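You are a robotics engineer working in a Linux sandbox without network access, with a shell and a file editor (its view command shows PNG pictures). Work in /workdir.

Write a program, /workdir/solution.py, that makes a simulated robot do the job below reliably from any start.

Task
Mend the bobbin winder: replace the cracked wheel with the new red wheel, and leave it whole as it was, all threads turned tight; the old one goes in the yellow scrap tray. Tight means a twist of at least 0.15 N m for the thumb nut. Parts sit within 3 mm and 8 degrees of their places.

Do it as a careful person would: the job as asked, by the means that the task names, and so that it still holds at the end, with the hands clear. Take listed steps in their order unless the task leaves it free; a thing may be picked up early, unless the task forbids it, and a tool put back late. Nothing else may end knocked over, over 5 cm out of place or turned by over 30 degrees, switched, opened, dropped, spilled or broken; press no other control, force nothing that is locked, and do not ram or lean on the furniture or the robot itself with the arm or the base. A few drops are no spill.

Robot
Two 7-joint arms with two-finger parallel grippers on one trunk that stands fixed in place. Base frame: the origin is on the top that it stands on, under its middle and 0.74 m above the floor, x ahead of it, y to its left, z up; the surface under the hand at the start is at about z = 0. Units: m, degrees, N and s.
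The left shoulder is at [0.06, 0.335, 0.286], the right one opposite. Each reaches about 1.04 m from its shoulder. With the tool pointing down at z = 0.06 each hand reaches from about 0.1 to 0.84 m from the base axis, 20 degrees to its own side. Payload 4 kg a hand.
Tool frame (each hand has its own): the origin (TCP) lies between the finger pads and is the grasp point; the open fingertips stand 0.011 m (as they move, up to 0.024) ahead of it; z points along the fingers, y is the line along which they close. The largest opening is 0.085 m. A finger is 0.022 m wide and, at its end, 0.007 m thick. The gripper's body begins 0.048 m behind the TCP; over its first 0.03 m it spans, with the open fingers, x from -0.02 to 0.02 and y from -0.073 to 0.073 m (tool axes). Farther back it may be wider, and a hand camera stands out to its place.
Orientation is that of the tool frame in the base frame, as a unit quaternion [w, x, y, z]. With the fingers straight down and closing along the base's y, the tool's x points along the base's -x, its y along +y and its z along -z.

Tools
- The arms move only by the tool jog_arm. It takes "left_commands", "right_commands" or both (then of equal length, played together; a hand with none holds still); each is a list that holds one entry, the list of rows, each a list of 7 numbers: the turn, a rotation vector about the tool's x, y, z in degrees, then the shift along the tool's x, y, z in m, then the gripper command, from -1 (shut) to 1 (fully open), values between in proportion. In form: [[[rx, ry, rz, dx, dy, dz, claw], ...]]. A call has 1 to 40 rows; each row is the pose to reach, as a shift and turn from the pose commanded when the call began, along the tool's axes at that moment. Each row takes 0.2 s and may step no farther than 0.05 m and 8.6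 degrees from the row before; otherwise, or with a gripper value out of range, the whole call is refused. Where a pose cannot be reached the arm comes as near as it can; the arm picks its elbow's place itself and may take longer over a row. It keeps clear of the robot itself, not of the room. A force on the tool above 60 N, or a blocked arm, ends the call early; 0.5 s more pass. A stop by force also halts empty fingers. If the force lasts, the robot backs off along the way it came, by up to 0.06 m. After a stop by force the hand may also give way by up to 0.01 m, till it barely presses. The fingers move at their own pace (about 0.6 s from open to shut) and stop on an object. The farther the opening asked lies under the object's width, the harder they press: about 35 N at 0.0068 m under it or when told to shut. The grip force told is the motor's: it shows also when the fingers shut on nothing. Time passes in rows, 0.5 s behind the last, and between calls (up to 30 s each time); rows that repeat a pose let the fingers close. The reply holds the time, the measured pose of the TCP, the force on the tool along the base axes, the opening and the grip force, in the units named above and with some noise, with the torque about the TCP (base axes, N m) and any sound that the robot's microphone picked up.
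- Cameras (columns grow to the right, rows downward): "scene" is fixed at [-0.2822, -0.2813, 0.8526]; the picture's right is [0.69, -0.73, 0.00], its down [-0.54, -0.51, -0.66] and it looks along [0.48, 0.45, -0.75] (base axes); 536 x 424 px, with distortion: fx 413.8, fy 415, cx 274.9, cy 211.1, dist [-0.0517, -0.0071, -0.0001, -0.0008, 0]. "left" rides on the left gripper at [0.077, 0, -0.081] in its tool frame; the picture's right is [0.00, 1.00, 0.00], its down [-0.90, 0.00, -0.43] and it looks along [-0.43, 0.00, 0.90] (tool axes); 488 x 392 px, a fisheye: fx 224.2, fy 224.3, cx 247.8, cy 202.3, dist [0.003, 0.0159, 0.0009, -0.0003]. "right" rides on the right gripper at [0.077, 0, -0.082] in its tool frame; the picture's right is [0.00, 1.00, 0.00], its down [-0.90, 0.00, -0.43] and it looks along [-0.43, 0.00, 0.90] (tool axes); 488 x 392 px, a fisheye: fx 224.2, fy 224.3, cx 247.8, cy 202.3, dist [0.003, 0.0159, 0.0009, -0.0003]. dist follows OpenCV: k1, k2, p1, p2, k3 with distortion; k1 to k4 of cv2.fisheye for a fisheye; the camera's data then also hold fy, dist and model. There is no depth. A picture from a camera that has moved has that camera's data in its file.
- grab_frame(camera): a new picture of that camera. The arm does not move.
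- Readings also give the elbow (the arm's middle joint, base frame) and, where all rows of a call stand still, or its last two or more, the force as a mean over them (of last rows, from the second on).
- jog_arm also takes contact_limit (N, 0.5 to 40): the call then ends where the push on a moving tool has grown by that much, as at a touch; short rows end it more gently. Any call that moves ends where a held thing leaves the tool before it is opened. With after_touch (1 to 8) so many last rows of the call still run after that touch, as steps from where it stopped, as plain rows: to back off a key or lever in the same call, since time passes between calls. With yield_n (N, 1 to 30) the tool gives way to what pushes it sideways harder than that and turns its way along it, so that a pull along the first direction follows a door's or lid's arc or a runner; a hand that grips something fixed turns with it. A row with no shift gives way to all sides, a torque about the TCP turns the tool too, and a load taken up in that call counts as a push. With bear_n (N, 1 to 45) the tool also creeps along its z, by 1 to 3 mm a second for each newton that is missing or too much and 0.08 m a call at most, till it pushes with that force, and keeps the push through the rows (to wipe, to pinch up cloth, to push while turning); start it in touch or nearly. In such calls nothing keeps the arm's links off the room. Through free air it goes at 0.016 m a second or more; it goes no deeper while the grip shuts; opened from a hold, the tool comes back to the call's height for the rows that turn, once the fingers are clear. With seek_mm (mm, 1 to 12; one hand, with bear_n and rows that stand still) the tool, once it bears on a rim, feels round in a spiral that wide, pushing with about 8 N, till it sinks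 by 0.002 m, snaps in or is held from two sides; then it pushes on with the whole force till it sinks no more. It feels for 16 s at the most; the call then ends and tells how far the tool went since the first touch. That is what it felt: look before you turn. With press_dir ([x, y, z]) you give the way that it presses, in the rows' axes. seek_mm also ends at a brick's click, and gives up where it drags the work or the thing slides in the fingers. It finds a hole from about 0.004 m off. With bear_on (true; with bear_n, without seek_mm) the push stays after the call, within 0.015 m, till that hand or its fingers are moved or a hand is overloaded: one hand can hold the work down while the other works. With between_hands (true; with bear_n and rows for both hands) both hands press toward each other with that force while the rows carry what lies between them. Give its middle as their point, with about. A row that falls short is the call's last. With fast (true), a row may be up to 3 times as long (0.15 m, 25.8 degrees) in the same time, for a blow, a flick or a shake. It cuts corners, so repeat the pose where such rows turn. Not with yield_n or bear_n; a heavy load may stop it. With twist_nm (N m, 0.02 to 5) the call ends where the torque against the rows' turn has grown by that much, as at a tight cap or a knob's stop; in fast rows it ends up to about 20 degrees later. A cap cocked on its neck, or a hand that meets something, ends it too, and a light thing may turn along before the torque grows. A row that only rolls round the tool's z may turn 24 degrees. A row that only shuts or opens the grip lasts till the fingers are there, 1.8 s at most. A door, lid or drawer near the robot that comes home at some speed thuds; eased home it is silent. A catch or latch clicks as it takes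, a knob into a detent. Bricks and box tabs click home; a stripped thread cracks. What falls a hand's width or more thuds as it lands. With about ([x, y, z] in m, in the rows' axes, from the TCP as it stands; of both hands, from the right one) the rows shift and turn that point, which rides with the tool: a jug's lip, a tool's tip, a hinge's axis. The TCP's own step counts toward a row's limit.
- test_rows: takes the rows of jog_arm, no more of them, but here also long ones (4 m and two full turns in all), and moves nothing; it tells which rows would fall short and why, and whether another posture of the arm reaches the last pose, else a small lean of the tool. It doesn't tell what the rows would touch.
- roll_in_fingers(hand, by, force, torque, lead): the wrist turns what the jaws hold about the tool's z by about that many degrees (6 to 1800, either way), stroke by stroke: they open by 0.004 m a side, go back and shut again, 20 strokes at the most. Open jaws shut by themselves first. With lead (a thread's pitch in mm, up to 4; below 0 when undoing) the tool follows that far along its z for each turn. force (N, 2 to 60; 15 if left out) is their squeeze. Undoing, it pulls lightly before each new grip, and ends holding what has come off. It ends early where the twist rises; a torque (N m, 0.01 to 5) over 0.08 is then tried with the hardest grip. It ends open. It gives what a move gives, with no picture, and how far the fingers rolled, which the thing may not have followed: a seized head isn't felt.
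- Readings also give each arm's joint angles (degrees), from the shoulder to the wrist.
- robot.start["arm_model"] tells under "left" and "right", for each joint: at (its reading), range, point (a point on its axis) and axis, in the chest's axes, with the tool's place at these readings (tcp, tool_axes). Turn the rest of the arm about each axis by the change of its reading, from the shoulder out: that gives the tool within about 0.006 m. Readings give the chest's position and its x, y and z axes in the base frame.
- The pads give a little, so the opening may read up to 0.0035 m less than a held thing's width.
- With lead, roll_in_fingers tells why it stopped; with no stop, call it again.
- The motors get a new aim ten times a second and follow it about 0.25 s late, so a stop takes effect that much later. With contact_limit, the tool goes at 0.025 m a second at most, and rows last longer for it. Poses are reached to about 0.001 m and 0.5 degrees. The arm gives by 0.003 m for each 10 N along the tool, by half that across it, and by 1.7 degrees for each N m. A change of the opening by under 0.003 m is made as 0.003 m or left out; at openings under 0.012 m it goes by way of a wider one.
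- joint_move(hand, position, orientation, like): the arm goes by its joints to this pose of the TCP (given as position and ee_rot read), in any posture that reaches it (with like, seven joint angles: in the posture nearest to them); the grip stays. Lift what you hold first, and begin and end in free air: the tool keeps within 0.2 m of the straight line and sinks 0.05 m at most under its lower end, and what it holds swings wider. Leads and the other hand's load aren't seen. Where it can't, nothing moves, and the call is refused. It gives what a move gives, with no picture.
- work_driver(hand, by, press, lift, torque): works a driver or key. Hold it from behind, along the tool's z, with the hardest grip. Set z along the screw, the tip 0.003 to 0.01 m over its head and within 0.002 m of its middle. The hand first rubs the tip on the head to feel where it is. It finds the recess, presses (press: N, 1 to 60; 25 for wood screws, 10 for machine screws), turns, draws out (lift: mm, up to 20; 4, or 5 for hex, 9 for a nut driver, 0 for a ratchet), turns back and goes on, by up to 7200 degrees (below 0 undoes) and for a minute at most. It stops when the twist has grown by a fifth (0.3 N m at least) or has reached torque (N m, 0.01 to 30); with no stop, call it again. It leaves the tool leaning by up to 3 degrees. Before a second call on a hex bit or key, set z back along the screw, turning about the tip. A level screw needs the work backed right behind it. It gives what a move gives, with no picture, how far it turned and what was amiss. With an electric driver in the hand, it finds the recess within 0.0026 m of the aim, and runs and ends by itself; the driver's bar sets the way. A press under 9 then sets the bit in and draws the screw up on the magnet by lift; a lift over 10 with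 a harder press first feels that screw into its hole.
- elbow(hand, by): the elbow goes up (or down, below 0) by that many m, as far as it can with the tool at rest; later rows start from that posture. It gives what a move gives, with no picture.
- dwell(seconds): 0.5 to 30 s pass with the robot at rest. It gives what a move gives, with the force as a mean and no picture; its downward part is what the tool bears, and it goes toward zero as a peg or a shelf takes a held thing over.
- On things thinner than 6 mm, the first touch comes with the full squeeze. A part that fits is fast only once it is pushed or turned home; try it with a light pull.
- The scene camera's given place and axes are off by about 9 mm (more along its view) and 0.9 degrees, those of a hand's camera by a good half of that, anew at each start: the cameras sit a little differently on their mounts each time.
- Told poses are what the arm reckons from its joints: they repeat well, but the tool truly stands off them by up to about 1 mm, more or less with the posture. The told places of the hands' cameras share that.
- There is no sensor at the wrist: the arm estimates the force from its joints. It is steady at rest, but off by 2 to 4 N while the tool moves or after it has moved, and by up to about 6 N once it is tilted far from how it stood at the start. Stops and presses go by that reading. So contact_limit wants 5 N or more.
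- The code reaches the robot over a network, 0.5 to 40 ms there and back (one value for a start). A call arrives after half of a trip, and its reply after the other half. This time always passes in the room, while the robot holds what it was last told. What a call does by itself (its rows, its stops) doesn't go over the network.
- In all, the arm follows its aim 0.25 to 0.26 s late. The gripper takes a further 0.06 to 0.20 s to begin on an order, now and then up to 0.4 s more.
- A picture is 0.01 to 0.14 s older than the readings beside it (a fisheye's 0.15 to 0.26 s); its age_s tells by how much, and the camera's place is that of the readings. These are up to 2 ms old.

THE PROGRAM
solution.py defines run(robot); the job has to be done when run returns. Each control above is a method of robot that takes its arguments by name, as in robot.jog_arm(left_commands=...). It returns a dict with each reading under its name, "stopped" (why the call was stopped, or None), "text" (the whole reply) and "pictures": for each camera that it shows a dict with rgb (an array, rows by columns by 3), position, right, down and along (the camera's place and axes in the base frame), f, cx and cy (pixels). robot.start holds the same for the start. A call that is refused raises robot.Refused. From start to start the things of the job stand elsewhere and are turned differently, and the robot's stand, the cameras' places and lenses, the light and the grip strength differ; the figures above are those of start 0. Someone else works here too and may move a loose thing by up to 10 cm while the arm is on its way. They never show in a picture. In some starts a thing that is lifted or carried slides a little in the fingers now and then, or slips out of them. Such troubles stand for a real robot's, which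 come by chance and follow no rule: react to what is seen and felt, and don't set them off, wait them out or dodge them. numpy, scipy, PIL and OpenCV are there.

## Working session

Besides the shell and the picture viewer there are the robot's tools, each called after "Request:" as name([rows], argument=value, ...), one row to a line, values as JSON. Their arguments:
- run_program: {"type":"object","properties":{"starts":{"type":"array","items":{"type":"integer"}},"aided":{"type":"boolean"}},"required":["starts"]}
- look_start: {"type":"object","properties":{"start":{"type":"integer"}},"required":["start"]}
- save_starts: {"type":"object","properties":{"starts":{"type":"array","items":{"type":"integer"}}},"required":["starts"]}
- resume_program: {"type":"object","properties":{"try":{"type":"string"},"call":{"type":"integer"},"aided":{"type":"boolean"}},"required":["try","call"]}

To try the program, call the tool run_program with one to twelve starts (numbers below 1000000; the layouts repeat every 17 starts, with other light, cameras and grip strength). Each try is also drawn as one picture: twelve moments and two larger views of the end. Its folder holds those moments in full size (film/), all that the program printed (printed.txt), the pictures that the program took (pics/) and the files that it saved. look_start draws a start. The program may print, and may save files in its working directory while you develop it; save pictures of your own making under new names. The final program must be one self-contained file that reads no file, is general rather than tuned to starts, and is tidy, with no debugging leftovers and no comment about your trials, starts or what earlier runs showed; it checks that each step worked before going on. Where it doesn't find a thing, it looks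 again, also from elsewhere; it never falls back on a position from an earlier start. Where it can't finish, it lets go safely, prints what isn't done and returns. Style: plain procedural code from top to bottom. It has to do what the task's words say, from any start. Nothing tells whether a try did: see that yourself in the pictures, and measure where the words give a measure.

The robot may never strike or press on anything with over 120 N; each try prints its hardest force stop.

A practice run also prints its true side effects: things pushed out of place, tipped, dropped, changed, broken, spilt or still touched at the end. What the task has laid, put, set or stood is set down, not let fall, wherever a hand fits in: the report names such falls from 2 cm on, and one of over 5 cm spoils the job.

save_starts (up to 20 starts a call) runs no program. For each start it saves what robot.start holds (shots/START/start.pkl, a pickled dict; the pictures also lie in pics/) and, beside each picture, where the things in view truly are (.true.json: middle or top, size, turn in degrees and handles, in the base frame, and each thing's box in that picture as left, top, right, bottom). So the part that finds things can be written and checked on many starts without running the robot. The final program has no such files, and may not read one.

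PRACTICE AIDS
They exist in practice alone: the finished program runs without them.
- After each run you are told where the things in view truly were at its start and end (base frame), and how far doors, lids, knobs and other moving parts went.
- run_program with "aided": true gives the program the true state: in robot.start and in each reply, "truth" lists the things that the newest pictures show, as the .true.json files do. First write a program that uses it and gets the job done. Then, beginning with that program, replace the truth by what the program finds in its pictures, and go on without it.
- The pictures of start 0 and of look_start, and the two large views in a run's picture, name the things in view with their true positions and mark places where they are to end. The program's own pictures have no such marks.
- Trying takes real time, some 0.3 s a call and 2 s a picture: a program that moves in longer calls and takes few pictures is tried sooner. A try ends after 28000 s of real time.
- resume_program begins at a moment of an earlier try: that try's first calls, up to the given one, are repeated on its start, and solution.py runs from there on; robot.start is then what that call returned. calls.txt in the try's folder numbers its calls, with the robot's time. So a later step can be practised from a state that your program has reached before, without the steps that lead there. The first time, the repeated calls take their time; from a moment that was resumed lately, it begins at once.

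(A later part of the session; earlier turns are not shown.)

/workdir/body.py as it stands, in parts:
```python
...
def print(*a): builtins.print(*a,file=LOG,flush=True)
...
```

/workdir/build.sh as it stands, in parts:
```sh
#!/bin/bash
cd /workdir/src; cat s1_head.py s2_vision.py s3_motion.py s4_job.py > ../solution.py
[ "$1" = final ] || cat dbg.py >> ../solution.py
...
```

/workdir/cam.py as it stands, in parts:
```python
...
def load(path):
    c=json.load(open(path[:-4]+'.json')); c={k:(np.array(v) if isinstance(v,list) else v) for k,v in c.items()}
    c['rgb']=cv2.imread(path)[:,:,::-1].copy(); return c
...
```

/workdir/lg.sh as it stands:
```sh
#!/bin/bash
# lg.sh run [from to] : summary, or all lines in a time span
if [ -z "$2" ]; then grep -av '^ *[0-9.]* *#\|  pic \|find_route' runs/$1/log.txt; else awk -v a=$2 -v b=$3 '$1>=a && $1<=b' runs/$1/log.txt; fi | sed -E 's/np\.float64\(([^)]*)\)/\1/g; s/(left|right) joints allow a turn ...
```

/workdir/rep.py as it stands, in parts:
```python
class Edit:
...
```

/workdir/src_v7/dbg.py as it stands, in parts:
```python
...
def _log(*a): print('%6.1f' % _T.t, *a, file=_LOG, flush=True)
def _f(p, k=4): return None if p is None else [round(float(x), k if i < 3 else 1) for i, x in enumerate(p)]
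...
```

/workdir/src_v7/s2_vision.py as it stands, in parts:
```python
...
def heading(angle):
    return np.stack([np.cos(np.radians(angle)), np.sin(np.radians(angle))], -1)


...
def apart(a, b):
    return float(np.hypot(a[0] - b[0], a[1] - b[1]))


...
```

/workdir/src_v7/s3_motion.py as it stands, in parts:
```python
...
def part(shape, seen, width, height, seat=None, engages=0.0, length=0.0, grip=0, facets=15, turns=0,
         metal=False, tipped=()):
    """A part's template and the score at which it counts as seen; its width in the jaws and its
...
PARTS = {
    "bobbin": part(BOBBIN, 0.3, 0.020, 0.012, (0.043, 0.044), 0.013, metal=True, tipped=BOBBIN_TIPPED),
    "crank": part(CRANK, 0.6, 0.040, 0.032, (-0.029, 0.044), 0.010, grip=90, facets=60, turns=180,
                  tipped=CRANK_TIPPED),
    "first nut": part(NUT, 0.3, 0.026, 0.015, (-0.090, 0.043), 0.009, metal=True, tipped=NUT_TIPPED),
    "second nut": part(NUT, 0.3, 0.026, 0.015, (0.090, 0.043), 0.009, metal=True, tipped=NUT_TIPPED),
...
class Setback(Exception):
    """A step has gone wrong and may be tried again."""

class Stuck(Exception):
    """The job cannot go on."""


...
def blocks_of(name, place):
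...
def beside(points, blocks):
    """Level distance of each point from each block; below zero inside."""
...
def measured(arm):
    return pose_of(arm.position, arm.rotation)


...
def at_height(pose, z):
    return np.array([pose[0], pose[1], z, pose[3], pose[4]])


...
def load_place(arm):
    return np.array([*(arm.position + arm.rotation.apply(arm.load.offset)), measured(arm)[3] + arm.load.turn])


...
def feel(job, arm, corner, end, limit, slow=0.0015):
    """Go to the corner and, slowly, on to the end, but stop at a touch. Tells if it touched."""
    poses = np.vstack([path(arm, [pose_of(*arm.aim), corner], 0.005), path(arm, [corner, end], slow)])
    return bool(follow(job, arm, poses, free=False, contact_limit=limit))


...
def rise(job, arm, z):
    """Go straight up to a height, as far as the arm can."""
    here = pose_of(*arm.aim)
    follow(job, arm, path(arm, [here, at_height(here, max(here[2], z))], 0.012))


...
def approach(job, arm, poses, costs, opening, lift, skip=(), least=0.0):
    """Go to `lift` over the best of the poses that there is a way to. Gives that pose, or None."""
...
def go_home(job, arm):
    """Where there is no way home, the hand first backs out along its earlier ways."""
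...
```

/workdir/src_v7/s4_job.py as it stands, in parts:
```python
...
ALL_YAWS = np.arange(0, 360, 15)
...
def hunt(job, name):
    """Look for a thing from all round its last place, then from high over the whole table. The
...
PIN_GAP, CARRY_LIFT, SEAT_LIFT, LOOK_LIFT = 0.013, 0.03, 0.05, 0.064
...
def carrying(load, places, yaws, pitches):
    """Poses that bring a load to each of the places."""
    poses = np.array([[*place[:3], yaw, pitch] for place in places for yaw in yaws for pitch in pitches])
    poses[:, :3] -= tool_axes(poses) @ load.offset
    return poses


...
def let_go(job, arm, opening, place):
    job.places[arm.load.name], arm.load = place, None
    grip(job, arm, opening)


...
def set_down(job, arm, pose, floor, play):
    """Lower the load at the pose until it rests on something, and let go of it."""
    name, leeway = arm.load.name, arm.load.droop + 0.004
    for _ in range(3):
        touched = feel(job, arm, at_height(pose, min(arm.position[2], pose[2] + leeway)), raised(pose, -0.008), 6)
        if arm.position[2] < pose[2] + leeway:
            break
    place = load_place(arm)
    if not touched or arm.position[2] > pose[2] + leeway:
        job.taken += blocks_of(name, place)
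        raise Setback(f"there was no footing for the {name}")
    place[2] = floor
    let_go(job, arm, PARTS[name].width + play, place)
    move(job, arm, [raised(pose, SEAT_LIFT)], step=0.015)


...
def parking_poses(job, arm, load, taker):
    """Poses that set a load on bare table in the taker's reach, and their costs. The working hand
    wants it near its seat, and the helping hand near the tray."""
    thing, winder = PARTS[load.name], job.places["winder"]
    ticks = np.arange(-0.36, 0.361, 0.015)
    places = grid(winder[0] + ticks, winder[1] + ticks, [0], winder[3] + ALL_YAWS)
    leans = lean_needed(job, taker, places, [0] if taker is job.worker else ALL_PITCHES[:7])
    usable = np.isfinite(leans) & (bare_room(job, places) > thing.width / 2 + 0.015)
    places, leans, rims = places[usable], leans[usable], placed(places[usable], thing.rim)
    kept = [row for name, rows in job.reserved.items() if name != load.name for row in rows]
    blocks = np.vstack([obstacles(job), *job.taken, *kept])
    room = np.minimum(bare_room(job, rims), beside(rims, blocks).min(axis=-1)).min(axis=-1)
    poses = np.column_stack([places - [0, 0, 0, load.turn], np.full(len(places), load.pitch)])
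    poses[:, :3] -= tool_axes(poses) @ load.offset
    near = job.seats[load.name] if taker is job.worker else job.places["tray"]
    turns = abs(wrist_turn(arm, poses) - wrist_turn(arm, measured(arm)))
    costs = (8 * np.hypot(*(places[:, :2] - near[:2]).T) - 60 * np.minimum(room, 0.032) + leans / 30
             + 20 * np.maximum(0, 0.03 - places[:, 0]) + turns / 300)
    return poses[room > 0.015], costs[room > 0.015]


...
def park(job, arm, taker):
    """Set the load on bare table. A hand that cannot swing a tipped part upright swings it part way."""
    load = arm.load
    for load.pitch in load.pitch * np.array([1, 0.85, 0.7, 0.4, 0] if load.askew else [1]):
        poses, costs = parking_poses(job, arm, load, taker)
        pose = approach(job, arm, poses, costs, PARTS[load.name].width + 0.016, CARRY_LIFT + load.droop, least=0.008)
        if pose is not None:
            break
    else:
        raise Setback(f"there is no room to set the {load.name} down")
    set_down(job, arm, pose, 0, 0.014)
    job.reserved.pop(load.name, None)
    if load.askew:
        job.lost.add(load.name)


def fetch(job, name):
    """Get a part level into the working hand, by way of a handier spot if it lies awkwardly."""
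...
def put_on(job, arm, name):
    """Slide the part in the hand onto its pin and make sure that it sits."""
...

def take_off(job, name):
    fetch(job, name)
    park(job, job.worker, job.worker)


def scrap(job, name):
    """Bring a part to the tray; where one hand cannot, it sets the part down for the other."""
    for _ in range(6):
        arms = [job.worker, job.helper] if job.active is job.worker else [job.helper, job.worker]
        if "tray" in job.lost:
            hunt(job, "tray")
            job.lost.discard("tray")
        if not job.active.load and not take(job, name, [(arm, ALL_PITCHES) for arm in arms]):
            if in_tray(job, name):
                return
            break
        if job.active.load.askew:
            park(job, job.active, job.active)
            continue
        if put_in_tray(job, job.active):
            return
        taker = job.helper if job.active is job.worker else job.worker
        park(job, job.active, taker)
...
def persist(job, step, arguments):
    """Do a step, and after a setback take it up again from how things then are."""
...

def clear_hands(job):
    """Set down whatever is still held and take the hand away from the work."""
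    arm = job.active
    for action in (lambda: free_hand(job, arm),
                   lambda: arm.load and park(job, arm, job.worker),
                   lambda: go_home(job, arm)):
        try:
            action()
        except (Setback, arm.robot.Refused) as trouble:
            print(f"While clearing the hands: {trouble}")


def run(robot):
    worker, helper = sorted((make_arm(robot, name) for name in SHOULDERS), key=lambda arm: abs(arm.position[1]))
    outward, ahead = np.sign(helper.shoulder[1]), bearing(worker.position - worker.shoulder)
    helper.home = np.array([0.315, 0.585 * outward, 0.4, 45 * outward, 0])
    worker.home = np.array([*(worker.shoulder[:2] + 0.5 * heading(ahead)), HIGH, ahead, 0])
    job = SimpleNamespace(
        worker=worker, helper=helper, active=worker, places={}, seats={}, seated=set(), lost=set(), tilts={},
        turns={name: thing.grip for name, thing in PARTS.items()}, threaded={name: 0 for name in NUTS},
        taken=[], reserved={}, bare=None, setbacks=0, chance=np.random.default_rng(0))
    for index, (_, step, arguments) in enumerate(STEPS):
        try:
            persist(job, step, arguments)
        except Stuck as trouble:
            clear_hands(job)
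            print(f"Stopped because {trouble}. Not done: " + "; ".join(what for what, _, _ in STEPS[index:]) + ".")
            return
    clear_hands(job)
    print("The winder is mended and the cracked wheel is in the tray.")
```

Request:
run_program(starts=[1000,1001,1002,1003,1004,1005,1006,1007,1008,1009,1010,1011])

```text
start 1000: the program ran to its end; ended at 878 s after 416 calls; force stops 0; side effects: none; picture: runs/032_start1000/film.png
truly, at the start (base frame, m): drive wheel middle [0.185, 0.188, 0.034], turned -90.0 degrees; winding spindle middle [0.185, 0.116, 0.035], turned -90.0 degrees; red wheel middle [0.049, 0.192, 0.006], turned 152.0 degrees; winder cover middle [0.185, 0.159, 0.039], turned -90.0 degrees; crank wheel middle [0.185, 0.188, 0.06], turned -90.0 degrees; orange bobbin middle [0.185, 0.116, 0.05], turned -90.0 degrees; thumb nut middle [0.185, 0.249, 0.05], turned -90.0 degrees; thumb nut middle [0.185, 0.069, 0.05], turned -90.0 degrees; cracked wheel middle [0.185, 0.143, 0.02], turned -90.0 degrees; winder scrap top [0.145, -0.15, 0.004], turned -90.0 degrees; leaflet middle [0.494, 0.206, 0.133], turned -86.0 degrees; yellow scrap tray middle [0.145, -0.15, 0.013], turned -90.0 degrees
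truly, at the end (base frame, m): drive wheel middle [0.185, 0.188, 0.034], turned -90.0 degrees; winding spindle middle [0.185, 0.117, 0.035], turned -90.0 degrees; red wheel middle [0.185, 0.143, 0.02], turned 108.0 degrees; winder cover middle [0.185, 0.159, 0.038], turned -90.0 degrees; crank wheel middle [0.186, 0.188, 0.06], turned -89.0 degrees; orange bobbin middle [0.186, 0.117, 0.05], turned -75.0 degrees; thumb nut middle [0.185, 0.249, 0.05], turned -34.0 degrees; thumb nut middle [0.185, 0.069, 0.05], turned -11.0 degrees; cracked wheel middle [0.147, -0.136, 0.01], turned -136.0 degrees; winder scrap top [0.145, -0.15, 0.004], turned -90.0 degrees; leaflet middle [0.494, 0.206, 0.133], turned -86.0 degrees
Setback: the cover was not between the fingers.
The winder is mended and the cracked wheel is in the tray.

start 1001: the program ran to its end; ended at 900 s after 407 calls; force stops 0; side effects: none; picture: runs/032_start1001/film.png
truly, at the start (base frame, m): drive wheel middle [0.21, -0.231, 0.034], turned -45.0 degrees; red wheel middle [0.08, -0.096, 0.006], turned -12.0 degrees; winder cover middle [0.23, -0.252, 0.039], turned -45.0 degrees; crank wheel middle [0.21, -0.231, 0.06], turned -45.0 degrees; orange bobbin middle [0.261, -0.282, 0.05], turned -45.0 degrees; thumb nut middle [0.167, -0.188, 0.05], turned -45.0 degrees; thumb nut middle [0.294, -0.315, 0.05], turned -45.0 degrees; cracked wheel middle [0.242, -0.263, 0.02], turned -45.0 degrees; winder scrap top [0.284, -0.416, 0.004], turned -63.0 degrees; leaflet middle [0.451, -0.039, 0.133], turned -34.0 degrees; yellow scrap tray middle [0.284, -0.416, 0.013], turned -63.0 degrees
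truly, at the end (base frame, m): drive wheel middle [0.21, -0.231, 0.034], turned -45.0 degrees; red wheel middle [0.242, -0.263, 0.02], turned 32.0 degrees; winder cover middle [0.23, -0.251, 0.038], turned -45.0 degrees; crank wheel middle [0.21, -0.231, 0.06], turned -46.0 degrees; orange bobbin middle [0.26, -0.282, 0.05], turned -46.0 degrees; thumb nut middle [0.167, -0.188, 0.05], turned 67.0 degrees; thumb nut middle [0.294, -0.315, 0.05], turned 36.0 degrees; cracked wheel middle [0.274, -0.397, 0.01], turned -89.0 degrees; winder scrap top [0.284, -0.416, 0.004], turned -63.0 degrees; leaflet middle [0.451, -0.039, 0.133], turned -34.0 degrees; yellow scrap tray middle [0.284, -0.416, 0.013], turned -63.0 degrees
Setback: the first nut slipped out of the fingers.
The winder is mended and the cracked wheel is in the tray.

start 1002: the program ran to its end; ended at 380 s after 188 calls; force stops 0; side effects: winder cover is still touched; picture: runs/032_start1002/film.png
truly, at the start (base frame, m): drive wheel middle [0.21, -0.231, 0.034], turned -45.0 degrees; red wheel middle [0.065, -0.193, 0.006], turned 80.0 degrees; winder cover middle [0.23, -0.252, 0.039], turned -45.0 degrees; crank wheel middle [0.21, -0.231, 0.06], turned -45.0 degrees; orange bobbin middle [0.261, -0.282, 0.05], turned -45.0 degrees; thumb nut middle [0.167, -0.188, 0.05], turned -45.0 degrees; thumb nut middle [0.294, -0.315, 0.05], turned -45.0 degrees; cracked wheel middle [0.242, -0.263, 0.02], turned -45.0 degrees; winder scrap top [0.311, -0.409, 0.004], turned -171.0 degrees; leaflet middle [0.349, -0.142, 0.133], turned -45.0 degrees; yellow scrap tray middle [0.311, -0.409, 0.013], turned -171.0 degrees
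truly, at the end (base frame, m): drive wheel middle [0.21, -0.231, 0.034], turned -45.0 degrees; winding spindle middle [0.261, -0.282, 0.035], turned -45.0 degrees; red wheel middle [-0.011, -0.152, 0.006], turned 81.0 degrees; winder cover middle [0.44, 0.007, 0.35], turned -41.0 degrees; crank wheel middle [0.095, -0.148, 0.016], turned 0.0 degrees; orange bobbin middle [0.185, -0.357, 0.006], turned -45.0 degrees; thumb nut middle [0.186, -0.313, 0.007], turned 30.0 degrees; thumb nut middle [0.126, -0.102, 0.007], turned -89.0 degrees; cracked wheel middle [0.242, -0.263, 0.02], turned -45.0 degrees; winder scrap top [0.311, -0.409, 0.004], turned -171.0 degrees; leaflet middle [0.349, -0.142, 0.133], turned -45.0 degrees; yellow scrap tray middle [0.311, -0.409, 0.013], turned -171.0 degrees
Setback: there was no footing for the cover.
Setback: there is no room to set the cover down.
Setback: there is no room to set the cover down.
Setback: there is no room to set the cover down.
Setback: there is no room to set the cover down.
Setback: there is no room to set the cover down.
Setback: there is no room to set the cover down.
Setback: there is no room to set the cover down.
Setback: there is no room to set the cover down.
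Setback: there is no room to set the cover down.
While clearing the hands: there is no room to set the cover down
Stopped because there is no room to set the cover down. Not done: take off the cover; put the cracked wheel in the tray; fit the red wheel; fit the cover; fit the first nut; fit the second nut; fit the crank; fit the bobbin.

start 1003: the program ran to its end; ended at 829 s after 384 calls; force stops 0; side effects: none; picture: runs/032_start1003/film.png
truly, at the start (base frame, m): drive wheel middle [0.185, 0.188, 0.034], turned -90.0 degrees; winding spindle middle [0.185, 0.116, 0.035], turned -90.0 degrees; red wheel middle [0.1, 0.186, 0.006], turned -117.0 degrees; winder cover middle [0.185, 0.159, 0.039], turned -90.0 degrees; crank wheel middle [0.185, 0.188, 0.06], turned -90.0 degrees; orange bobbin middle [0.185, 0.116, 0.05], turned -90.0 degrees; thumb nut middle [0.185, 0.249, 0.05], turned -90.0 degrees; thumb nut middle [0.185, 0.069, 0.05], turned -90.0 degrees; cracked wheel middle [0.185, 0.143, 0.02], turned -90.0 degrees; winder scrap top [0.145, -0.15, 0.004], turned -90.0 degrees; leaflet middle [0.5, 0.103, 0.133], turned -87.0 degrees; yellow scrap tray middle [0.145, -0.15, 0.013], turned -90.0 degrees
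truly, at the end (base frame, m): drive wheel middle [0.185, 0.188, 0.034], turned -90.0 degrees; winding spindle middle [0.185, 0.116, 0.035], turned -90.0 degrees; red wheel middle [0.185, 0.143, 0.02], turned -72.0 degrees; winder cover middle [0.185, 0.159, 0.038], turned -90.0 degrees; crank wheel middle [0.185, 0.188, 0.06], turned -90.0 degrees; orange bobbin middle [0.185, 0.117, 0.05], turned -76.0 degrees; thumb nut middle [0.185, 0.249, 0.05], turned -23.0 degrees; thumb nut middle [0.185, 0.069, 0.05], turned -36.0 degrees; cracked wheel middle [0.149, -0.139, 0.01], turned -134.0 degrees; winder scrap top [0.145, -0.15, 0.004], turned -90.0 degrees; leaflet middle [0.5, 0.103, 0.133], turned -87.0 degrees
The winder is mended and the cracked wheel is in the tray.

start 1004: the program ran to its end; ended at 865 s after 409 calls; force stops 0; side effects: none; picture: runs/032_start1004/film.png
truly, at the start (base frame, m): drive wheel middle [0.21, -0.231, 0.034], turned -45.0 degrees; red wheel middle [0.001, -0.168, 0.006], turned -28.0 degrees; winder cover middle [0.23, -0.252, 0.039], turned -45.0 degrees; crank wheel middle [0.21, -0.231, 0.06], turned -45.0 degrees; orange bobbin middle [0.261, -0.282, 0.05], turned -45.0 degrees; thumb nut middle [0.167, -0.188, 0.05], turned -45.0 degrees; thumb nut middle [0.294, -0.315, 0.05], turned -45.0 degrees; cracked wheel middle [0.242, -0.263, 0.02], turned -45.0 degrees; winder scrap top [0.421, -0.499, 0.004], turned -45.0 degrees; leaflet middle [0.413, -0.079, 0.133], turned -33.0 degrees; yellow scrap tray middle [0.421, -0.499, 0.013], turned -45.0 degrees
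truly, at the end (base frame, m): drive wheel middle [0.21, -0.231, 0.034], turned -45.0 degrees; red wheel middle [0.242, -0.263, 0.02], turned 78.0 degrees; winder cover middle [0.23, -0.252, 0.038], turned -45.0 degrees; crank wheel middle [0.21, -0.232, 0.06], turned -44.0 degrees; orange bobbin middle [0.261, -0.282, 0.05], turned -45.0 degrees; thumb nut middle [0.167, -0.188, 0.05], turned 13.0 degrees; thumb nut middle [0.294, -0.315, 0.05], turned 20.0 degrees; cracked wheel middle [0.421, -0.491, 0.01], turned -30.0 degrees; winder scrap top [0.421, -0.499, 0.004], turned -45.0 degrees; leaflet middle [0.413, -0.079, 0.133], turned -33.0 degrees; yellow scrap tray middle [0.421, -0.499, 0.013], turned -45.0 degrees
The winder is mended and the cracked wheel is in the tray.

start 1005: the program ran to its end; ended at 812 s after 372 calls; force stops 0; side effects: none; picture: runs/032_start1005/film.png
truly, at the start (base frame, m): drive wheel middle [0.21, -0.231, 0.034], turned -45.0 degrees; red wheel middle [0.073, -0.126, 0.006], turned 15.0 degrees; winder cover middle [0.231, -0.252, 0.039], turned -45.0 degrees; crank wheel middle [0.21, -0.231, 0.06], turned -45.0 degrees; orange bobbin middle [0.261, -0.282, 0.05], turned -45.0 degrees; thumb nut middle [0.167, -0.188, 0.05], turned -45.0 degrees; thumb nut middle [0.294, -0.315, 0.05], turned -45.0 degrees; cracked wheel middle [0.242, -0.263, 0.02], turned -45.0 degrees; winder scrap top [0.367, -0.378, 0.004], turned 32.0 degrees; leaflet middle [0.371, -0.116, 0.133], turned -45.0 degrees; yellow scrap tray middle [0.367, -0.378, 0.013], turned 32.0 degrees
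truly, at the end (base frame, m): drive wheel middle [0.21, -0.231, 0.034], turned -45.0 degrees; winding spindle middle [0.261, -0.282, 0.035], turned -45.0 degrees; red wheel middle [0.242, -0.263, 0.02], turned 104.0 degrees; winder cover middle [0.23, -0.252, 0.038], turned -45.0 degrees; crank wheel middle [0.21, -0.231, 0.06], turned -45.0 degrees; orange bobbin middle [0.261, -0.282, 0.05], turned -45.0 degrees; thumb nut middle [0.167, -0.188, 0.05], turned 104.0 degrees; thumb nut middle [0.294, -0.315, 0.05], turned 37.0 degrees; cracked wheel middle [0.37, -0.376, 0.01], turned -60.0 degrees; winder scrap top [0.367, -0.379, 0.004], turned 32.0 degrees; leaflet middle [0.371, -0.116, 0.133], turned -45.0 degrees; yellow scrap tray middle [0.367, -0.379, 0.013], turned 32.0 degrees
The winder is mended and the cracked wheel is in the tray.

start 1006: the program ran to its end; ended at 832 s after 386 calls; force stops 0; side effects: none; picture: runs/032_start1006/film.png
truly, at the start (base frame, m): drive wheel middle [0.185, 0.188, 0.034], turned -90.0 degrees; red wheel middle [0.003, 0.21, 0.006], turned 159.0 degrees; winder cover middle [0.185, 0.159, 0.039], turned -90.0 degrees; crank wheel middle [0.185, 0.188, 0.06], turned -90.0 degrees; orange bobbin middle [0.185, 0.116, 0.05], turned -90.0 degrees; thumb nut middle [0.185, 0.249, 0.05], turned -90.0 degrees; thumb nut middle [0.185, 0.069, 0.05], turned -90.0 degrees; cracked wheel middle [0.185, 0.143, 0.02], turned -90.0 degrees; winder scrap top [0.145, -0.15, 0.004], turned -90.0 degrees; leaflet middle [0.478, 0.202, 0.133], turned -80.0 degrees; yellow scrap tray middle [0.145, -0.15, 0.013], turned -90.0 degrees
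truly, at the end (base frame, m): drive wheel middle [0.185, 0.188, 0.034], turned -90.0 degrees; red wheel middle [0.185, 0.143, 0.02], turned 129.0 degrees; winder cover middle [0.185, 0.16, 0.038], turned -90.0 degrees; crank wheel middle [0.185, 0.189, 0.06], turned -90.0 degrees; orange bobbin middle [0.185, 0.117, 0.05], turned -75.0 degrees; thumb nut middle [0.185, 0.249, 0.05], turned -25.0 degrees; thumb nut middle [0.185, 0.069, 0.05], turned -1.0 degrees; cracked wheel middle [0.147, -0.141, 0.01], turned -136.0 degrees; winder scrap top [0.145, -0.15, 0.004], turned -90.0 degrees; leaflet middle [0.478, 0.202, 0.133], turned -80.0 degrees
The winder is mended and the cracked wheel is in the tray.

start 1007: the program ran to its end; ended at 869 s after 413 calls; force stops 0; side effects: none; picture: runs/032_start1007/film.png
truly, at the start (base frame, m): drive wheel middle [0.21, -0.231, 0.034], turned -45.0 degrees; winding spindle middle [0.261, -0.282, 0.035], turned -45.0 degrees; red wheel middle [0.302, -0.199, 0.006], turned -90.0 degrees; winder cover middle [0.23, -0.252, 0.039], turned -45.0 degrees; crank wheel middle [0.21, -0.231, 0.06], turned -45.0 degrees; orange bobbin middle [0.261, -0.282, 0.05], turned -45.0 degrees; thumb nut middle [0.167, -0.188, 0.05], turned -45.0 degrees; thumb nut middle [0.294, -0.315, 0.05], turned -45.0 degrees; cracked wheel middle [0.242, -0.263, 0.02], turned -45.0 degrees; winder scrap top [0.205, -0.373, 0.004], turned -129.0 degrees; leaflet middle [0.456, -0.109, 0.133], turned -46.0 degrees
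truly, at the end (base frame, m): drive wheel middle [0.21, -0.231, 0.034], turned -45.0 degrees; winding spindle middle [0.261, -0.282, 0.035], turned -46.0 degrees; red wheel middle [0.242, -0.263, 0.02], turned -45.0 degrees; winder cover middle [0.231, -0.252, 0.038], turned -45.0 degrees; crank wheel middle [0.21, -0.232, 0.06], turned -45.0 degrees; orange bobbin middle [0.261, -0.282, 0.05], turned -30.0 degrees; thumb nut middle [0.167, -0.188, 0.05], turned 9.0 degrees; thumb nut middle [0.294, -0.315, 0.05], turned 19.0 degrees; cracked wheel middle [0.194, -0.363, 0.01], turned -45.0 degrees; winder scrap top [0.205, -0.374, 0.004], turned -129.0 degrees; leaflet middle [0.456, -0.109, 0.133], turned -46.0 degrees
Setback: the cover was not between the fingers.
The winder is mended and the cracked wheel is in the tray.

start 1008: the program ran to its end; ended at 840 s after 394 calls; force stops 0; side effects: none; picture: runs/032_start1008/film.png
truly, at the start (base frame, m): drive wheel middle [0.21, -0.231, 0.034], turned -45.0 degrees; red wheel middle [0.061, -0.168, 0.006], turned 33.0 degrees; winder cover middle [0.23, -0.252, 0.039], turned -45.0 degrees; crank wheel middle [0.21, -0.231, 0.06], turned -45.0 degrees; orange bobbin middle [0.261, -0.282, 0.05], turned -45.0 degrees; thumb nut middle [0.167, -0.188, 0.05], turned -45.0 degrees; thumb nut middle [0.294, -0.315, 0.05], turned -45.0 degrees; cracked wheel middle [0.242, -0.263, 0.02], turned -45.0 degrees; winder scrap top [0.386, -0.348, 0.004], turned 81.0 degrees; leaflet middle [0.414, -0.051, 0.133], turned -41.0 degrees; yellow scrap tray middle [0.386, -0.348, 0.013], turned 81.0 degrees
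truly, at the end (base frame, m): drive wheel middle [0.21, -0.231, 0.034], turned -45.0 degrees; winding spindle middle [0.261, -0.282, 0.035], turned -45.0 degrees; red wheel middle [0.242, -0.263, 0.02], turned 123.0 degrees; winder cover middle [0.23, -0.252, 0.038], turned -45.0 degrees; crank wheel middle [0.21, -0.231, 0.06], turned -46.0 degrees; orange bobbin middle [0.261, -0.282, 0.05], turned -45.0 degrees; thumb nut middle [0.167, -0.188, 0.05], turned 16.0 degrees; thumb nut middle [0.294, -0.315, 0.05], turned 37.0 degrees; cracked wheel middle [0.385, -0.347, 0.01], turned -44.0 degrees; winder scrap top [0.386, -0.348, 0.004], turned 81.0 degrees; leaflet middle [0.414, -0.051, 0.133], turned -41.0 degrees
Setback: the crank is not where it was.
The winder is mended and the cracked wheel is in the tray.

start 1009: the program ran to its end; ended at 874 s after 400 calls; force stops 0; side effects: none; picture: runs/032_start1009/film.png
truly, at the start (base frame, m): drive wheel middle [0.21, -0.231, 0.034], turned -45.0 degrees; red wheel middle [0.263, -0.176, 0.006], turned -139.0 degrees; winder cover middle [0.23, -0.252, 0.039], turned -45.0 degrees; crank wheel middle [0.21, -0.231, 0.06], turned -45.0 degrees; orange bobbin middle [0.261, -0.282, 0.05], turned -45.0 degrees; thumb nut middle [0.167, -0.188, 0.05], turned -45.0 degrees; thumb nut middle [0.294, -0.315, 0.05], turned -45.0 degrees; cracked wheel middle [0.242, -0.263, 0.02], turned -45.0 degrees; winder scrap top [0.421, -0.499, 0.004], turned -45.0 degrees; leaflet middle [0.352, -0.044, 0.133], turned -48.0 degrees; yellow scrap tray middle [0.421, -0.499, 0.013], turned -45.0 degrees
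truly, at the end (base frame, m): drive wheel middle [0.21, -0.232, 0.034], turned -45.0 degrees; winding spindle middle [0.261, -0.282, 0.035], turned -45.0 degrees; red wheel middle [0.242, -0.263, 0.02], turned -63.0 degrees; winder cover middle [0.231, -0.253, 0.038], turned -45.0 degrees; crank wheel middle [0.21, -0.232, 0.06], turned -45.0 degrees; orange bobbin middle [0.261, -0.282, 0.05], turned -45.0 degrees; thumb nut middle [0.167, -0.188, 0.05], turned 31.0 degrees; thumb nut middle [0.294, -0.315, 0.05], turned 17.0 degrees; cracked wheel middle [0.421, -0.496, 0.01], turned -90.0 degrees; winder scrap top [0.421, -0.499, 0.004], turned -45.0 degrees; leaflet middle [0.352, -0.044, 0.133], turned -48.0 degrees; yellow scrap tray middle [0.421, -0.499, 0.013], turned -45.0 degrees
The winder is mended and the cracked wheel is in the tray.

start 1010: the program ran to its end; ended at 876 s after 417 calls; force stops 0; side effects: none; picture: runs/032_start1010/film.png
truly, at the start (base frame, m): drive wheel middle [0.21, -0.231, 0.034], turned -45.0 degrees; red wheel middle [0.089, -0.113, 0.006], turned -41.0 degrees; winder cover middle [0.23, -0.252, 0.039], turned -45.0 degrees; crank wheel middle [0.21, -0.231, 0.06], turned -45.0 degrees; orange bobbin middle [0.261, -0.282, 0.05], turned -45.0 degrees; thumb nut middle [0.167, -0.188, 0.05], turned -45.0 degrees; thumb nut middle [0.294, -0.315, 0.05], turned -45.0 degrees; cracked wheel middle [0.242, -0.263, 0.02], turned -45.0 degrees; winder scrap top [0.421, -0.499, 0.004], turned -45.0 degrees; leaflet middle [0.365, 0.015, 0.133], turned -62.0 degrees; yellow scrap tray middle [0.421, -0.499, 0.013], turned -45.0 degrees
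truly, at the end (base frame, m): drive wheel middle [0.21, -0.231, 0.034], turned -45.0 degrees; winding spindle middle [0.261, -0.282, 0.035], turned -45.0 degrees; red wheel middle [0.242, -0.263, 0.02], turned 34.0 degrees; winder cover middle [0.231, -0.252, 0.038], turned -45.0 degrees; crank wheel middle [0.209, -0.231, 0.06], turned -45.0 degrees; orange bobbin middle [0.261, -0.283, 0.05], turned -45.0 degrees; thumb nut middle [0.167, -0.188, 0.05], turned 55.0 degrees; thumb nut middle [0.294, -0.315, 0.05], turned 14.0 degrees; cracked wheel middle [0.42, -0.496, 0.01], turned 15.0 degrees; winder scrap top [0.421, -0.499, 0.004], turned -45.0 degrees; leaflet middle [0.365, 0.015, 0.133], turned -62.0 degrees; yellow scrap tray middle [0.421, -0.499, 0.013], turned -45.0 degrees
Setback: the first nut was not between the fingers.
The winder is mended and the cracked wheel is in the tray.

start 1011: the program ran to its end; ended at 856 s after 411 calls; force stops 0; side effects: none; picture: runs/032_start1011/film.png
truly, at the start (base frame, m): drive wheel middle [0.21, -0.231, 0.034], turned -45.0 degrees; red wheel middle [0.146, -0.084, 0.006], turned -178.0 degrees; winder cover middle [0.23, -0.252, 0.039], turned -45.0 degrees; crank wheel middle [0.21, -0.231, 0.06], turned -45.0 degrees; orange bobbin middle [0.261, -0.282, 0.05], turned -45.0 degrees; thumb nut middle [0.167, -0.188, 0.05], turned -45.0 degrees; thumb nut middle [0.294, -0.315, 0.05], turned -45.0 degrees; cracked wheel middle [0.242, -0.263, 0.02], turned -45.0 degrees; winder scrap top [0.421, -0.499, 0.004], turned -45.0 degrees; leaflet middle [0.447, -0.082, 0.133], turned -36.0 degrees; yellow scrap tray middle [0.421, -0.499, 0.013], turned -45.0 degrees
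truly, at the end (base frame, m): drive wheel middle [0.21, -0.231, 0.034], turned -45.0 degrees; winding spindle middle [0.261, -0.282, 0.035], turned -45.0 degrees; red wheel middle [0.242, -0.263, 0.02], turned 149.0 degrees; winder cover middle [0.231, -0.252, 0.038], turned -45.0 degrees; crank wheel middle [0.21, -0.231, 0.06], turned -45.0 degrees; orange bobbin middle [0.261, -0.282, 0.05], turned -44.0 degrees; thumb nut middle [0.167, -0.188, 0.05], turned 17.0 degrees; thumb nut middle [0.294, -0.315, 0.05], turned 172.0 degrees; cracked wheel middle [0.421, -0.493, 0.01], turned -31.0 degrees; winder scrap top [0.421, -0.499, 0.004], turned -45.0 degrees; leaflet middle [0.447, -0.082, 0.133], turned -36.0 degrees; yellow scrap tray middle [0.421, -0.499, 0.013], turned -45.0 degrees
Setback: the red wheel was not between the fingers.
The winder is mended and the cracked wheel is in the tray.
```

```bash
cd /workdir; echo leant: $(cat runs/032_*/log.txt | grep -ac leant); T=$(grep -a '!!' runs/032_start1002/log.txt | head -1 | awk '{print $1}'); W=200 ./lg.sh 032_start1002 | grep -a 'red wheel\|reserved' | head; W=210 ./lg.sh 032_start1002 $(python3 -c "print($T-22,$T+4)"); for s in 1000 1007 1010 1011; do echo "--- $s";  T=$(grep -a '!!' runs/032_start$s/log.txt | head -1 | awk '{print $1}'); W=170 ./lg.sh 032_start$s $(python3 -c "print($T-7,$T+22)") | grep -a 'search_table\|search_all\|!!\|STOP' | grep -av "', 90,\|', 95,\|', 144," | head -7; done
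```

```text
leant: 0
  32.3 search_table ('red wheel', 0, [0.0642, -0.191, 0.0, 0.0], 0.37, '') 
  32.3 {'winder': [0.2301, -0.2523, 0.0, -45.3], 'leaflet': [0.2773, -0.2112, 0.0, -45.8], 'tray': [0.3096, -0.4086, 0.0, 8.0], 'red wheel': [0.0642, -0.191, 0.0, 0.0]} reserved {'cover': [0.0051, -0.
 340.6   #161 l jog 8 {'contact_limit': 8} [0.2298, -0.2521, 0.0591, -45.3, -0.0] w 0.0605 0.1 F [0.4, 1.0, 0.8] el [0.13, -0.0, 0.53]  J[230.0, -180.0]
 342.0   #162 l jog 1  [0.2299, -0.252, 0.0592, -45.3, -0.0] w 0.0442 33.1 F [0.9, 3.1, 1.3] el [0.13, -0.0, 0.53]  J[230.0, -180.0]
 342.0 hold cover [ 0.4 -0.  25.2] pitch 0.0 -> 0 
 344.5   #163 l jog 10 {'contact_limit': 16} [0.2296, -0.2519, 0.0854, -45.3, -0.0] w 0.0442 32.6 F [0.4, 1.2, -3.0] el [0.13, 0.01, 0.55]  J[230.0, -180.0]
 345.4   #164 l jog 2  [0.2297, -0.252, 0.0955, -45.3, -0.0] w 0.0442 32.6 F [3.2, 0.9, -2.6] el [0.13, 0.01, 0.55]  J[230.0, -180.0]
 345.4 find_route [[0.032, -0.159, 0.111, -60.0, 0.0], [-0.007, -0.166, 0.067, -53.1, -0.0], [-0.178, -0.184, 0.06, -124.6, -0.0], [-0.01, -0.147, 0.06, -135.3, 0.0]] 
 348.4   #166 l jog 11  [0.0319, -0.1591, 0.1107, -60.0, 0.1] w 0.0442 32.5 F [-0.5, 0.3, -2.1] el [0.03, 0.08, 0.62]  J[260.0, -100.0]
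 349.8   #167 l jog 4  [-0.0073, -0.1663, 0.0662, -53.3, -0.0] w 0.0442 32.4 F [2.7, -1.2, -1.7] el [0.0, 0.05, 0.6]  J[270.0, -30.0]
 351.6   #168 l jog 6  [-0.0918, -0.175, 0.0639, -89.0, -0.0] w 0.0442 32.8 F [2.1, -1.6, -2.7] el [0.01, 0.04, 0.58]  J[240.0, 0.0]
 353.3   #169 l jog 6  [-0.1784, -0.1835, 0.0596, 235.7, -0.2] w 0.0442 32.7 F [1.2, -1.4, -2.0] el [0.01, -0.0, 0.54]  J[210.0, 0.0]
 354.1   #170 l elb 0 {'by': 0.3} [-0.1785, -0.1835, 0.06, 235.7, -0.2] w 0.0442 32.6 F [1.3, -1.3, -1.9] el [0.01, -0.0, 0.54]  left hand out of reach, approached as far as the arm can: row 1
 356.4   #171 l jog 9  [-0.0089, -0.1473, 0.0602, 224.9, 0.1] w 0.0442 32.2 F [1.5, 0.5, -1.7] el [0.14, 0.04, 0.58]  J[190.0, -190.0]
 358.3   #172 l elb 0 {'by': 0.3} [-0.0093, -0.1476, 0.0603, 225.0, 0.3] w 0.0442 32.7 F [1.1, 0.5, -0.7] el [0.04, 0.06, 0.6]  left hand out of reach, approached as far as the arm can: row 1
 358.3 approach left [-0.0096, -0.147, 0.0252, 224.7, 0.0] 
 360.2   #173 l jog 18 {'contact_limit': 6} [-0.0093, -0.1471, 0.0375, 224.5, 0.1] w 0.0442 33.0 F [1.1, 0.1, 1.2] el [0.04, 0.04, 0.59] STOP row 7 : touchJ[190.0, -70.0]
 361.3   #174 l jog 13 {'contact_limit': 6} [-0.0089, -0.1471, 0.0375, 224.7, -0.0] w 0.0442 32.5 F [0.6, 0.3, 1.0] el [0.04, 0.04, 0.59] STOP row 3 : touchJ[190.0, -70.0]
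 362.3   #175 l jog 13 {'contact_limit': 6} [-0.0101, -0.1469, 0.0372, 224.6, -0.0] w 0.0442 32.6 F [1.4, 0.8, 1.5] el [0.04, 0.04, 0.59] STOP row 3 : touchJ[190.0, -70.0]
 362.3 !! Setback there was no footing for the cover in set_down
 364.3   #176 l jog 7  [-0.011, -0.1479, 0.1205, 225.2, -0.0] w 0.0442 33.1 F [-0.7, 2.5, -1.2] el [0.05, 0.09, 0.63]  J[190.0, -110.0]
 364.3 approach left None 
 364.3 !! Setback there is no room to set the cover down in park
 365.2   #177 l jog 1  [-0.011, -0.1477, 0.12, 225.2, -0.0] w 0.0442 32.6 F [-0.3, 2.7, -1.1] el [0.05, 0.09, 0.63]  J[190.0, -110.0]
 365.2 approach left None 
 365.2 !! Setback there is no room to set the cover down in park
 366.2   #178 l jog 1  [-0.011, -0.1477, 0.1201, 225.2, -0.0] w 0.0442 32.7 F [-0.3, 2.7, -1.1] el [0.05, 0.09, 0.63]  J[190.0, -110.0]
 366.2 approach left None 
 366.2 !! Setback there is no room to set the cover down in park
--- 1000
 397.0 search_table ('cover', 0, [0.3055, 0.1586, 0.0, -104.5], 0.49, '') 
 403.4 !! Setback the cover was not between the fingers in close_on
 415.8 search_table ('cover', 0, [0.315, 0.094, 0.0, -101.0], 0.49, '') cpu 1.4
 415.8 search_all ('cover', 0, [0.315, 0.094, 0.0, -101.0], 0.49, '') cpu 1.9
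--- 1007
 394.4 search_table ('cover', 0, [0.0653, -0.1471, 0.0, -120.1], 0.51, '') 
 400.6 !! Setback the cover was not between the fingers in close_on
 413.6 search_table ('cover', 0, [0.0919, -0.0773, 0.0, -122.5], 0.53, '') cpu 2.4
 413.6 search_all ('cover', 0, [0.0919, -0.0773, 0.0, -122.5], 0.53, '') cpu 2.9
--- 1010
 457.1 search_table ('first nut', 0, [0.1551, -0.1164, 0.0, 0.0], 0.29, '') 
 462.4 !! Setback the first nut was not between the fingers in close_on
 470.7 search_table ('first nut', 0, [0.2431, -0.1273, 0.0, 0.0], 0.48, '') 
 470.7 search_all ('first nut', 0, [0.2431, -0.1273, 0.0, 0.0], 0.48, '') 
--- 1011
 407.1 search_table ('red wheel', 0, [0.1473, -0.0842, 0.0, 0.0], 0.6, '') 
 412.7 !! Setback the red wheel was not between the fingers in close_on
 424.7 search_table ('red wheel', 0, [0.175, -0.016, 0.0, 0.0], 0.62, '') 
 424.7 search_all ('red wheel', 0, [0.175, -0.016, 0.0, 0.0], 0.62, '') 
```

View /workdir/runs/032_start1002/film.png

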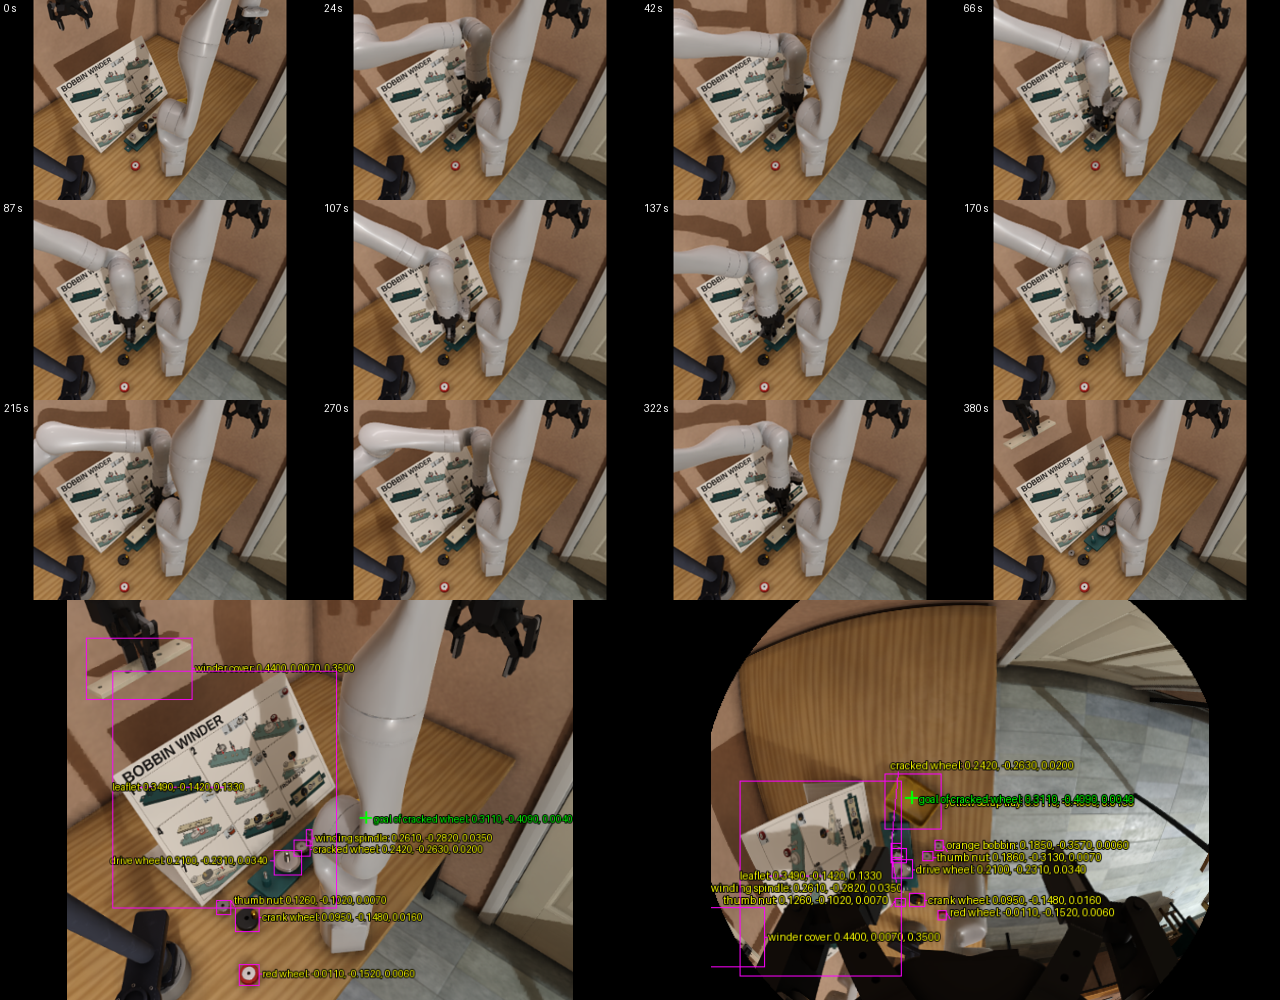

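```bash
cd /workdir && cat > /tmp/e3.py <<'EOF'
from rep import Edit
e=Edit('s3_motion.py')
e('''class Stuck(Exception):''','''class NoRoom(Setback):
    """There is no free spot for the part in the hand."""


class Stuck(Exception):''')
e=Edit('s4_job.py')
e('raise Setback(f"there is no room to set the {load.name} down")','raise NoRoom(f"there is no room to set the {load.name} down")')
e('        job.taken += blocks_of(name, place)\n        raise','        job.blocked += blocks_of(name, place)\n        raise')
e('*job.taken, *kept])','*job.taken, *job.blocked, *kept])')
e('taken=[], reserved={},','taken=[], blocked=[], reserved={},')
e('''def take_off(job, name):
    fetch(job, name)
    park(job, job.worker, job.worker)
''','''def take_off(job, name):
    """Set a part aside. A cover that finds no room goes back on its pins while room is made."""
    fetch(job, name)
    try:
        park(job, job.worker, job.worker)
    except NoRoom:
        if name == "cover":
            put_on(job, job.worker, name)
            make_room(job, name)
        raise


def make_room(job, name):
    """Look where the loose parts are now, and move those that lie on the spot kept for a part."""
    loose = [other for other in PARTS if other not in job.seated]
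    for other in loose:
        hunt(job, other)
    job.blocked.clear()
    for other in loose:
        if name in job.reserved and beside(job.places[other], job.reserved[name])[0] < PARTS[other].width / 2 + 0.025:
            persist(job, take_off, (other,))
''')
e('''def clear_hands(job):''','''def lower_and_let_go(job, arm):
    here = measured(arm)
    if feel(job, arm, here, at_height(here, 0.01), 8, 0.004):
        let_go(job, arm, arm.width + 0.012, load_place(arm))
        rise(job, arm, arm.position[2] + SEAT_LIFT)


def clear_hands(job):''')
e('''                   lambda: go_home(job, arm)):''','''                   lambda: arm.load and lower_and_let_go(job, arm),
                   lambda: go_home(job, arm)):''')
EOF
PYTHONPATH=. python3 /tmp/e3.py; cp src/harness.py src/harness_drop.py
cat > src/harness.py <<'EOF'


# ================= practice harness: puts a part on the cover's spot behind the program's back (not part of the final program)
def _intrude(job):
    arm = job.worker; rng = np.random.default_rng(int(abs(job.places['winder'][0]) * 1e7))
    x, y, yaw = job.reserved['cover'][0][:3]
    name = min((n for n in PARTS if n not in job.seated), key=lambda n: apart(job.places[n], (x, y)) + 0.05 * rng.random())
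    old = job.places[name].copy(); fetch(job, name); load = arm.load
    spots = [[*(np.array([x, y]) + u * heading(yaw)), 0] for u in rng.uniform(-0.05, 0.05, 3)]
    pose = approach(job, arm, carrying(load, spots, ALL_YAWS, [0]), 0, PARTS[name].width + 0.016, 0.035, least=0.008)
    set_down(job, arm, pose, 0, 0.014)
    _log('INTRUDED', name, _f(job.places[name]), 'believed', _f(old)); job.places[name] = old
STEPS = STEPS[:5] + [('harness', _intrude, ())] + STEPS[5:]
EOF
./build.sh harness; awk 'length>120{print FILENAME": "FNR": "length}' src/s*.py; grep -n 'job.taken' src/s4_job.py
```

```text
1637 solution.py
421:    blocks = np.vstack([obstacles(job), *job.taken, *job.blocked, *kept])
726:        job.taken += blocks_of(name, job.places[name])
759:        job.taken = [block(job.places["leaflet"], 0, 0.3, 0.215, 0.2, 0, 0)]
```

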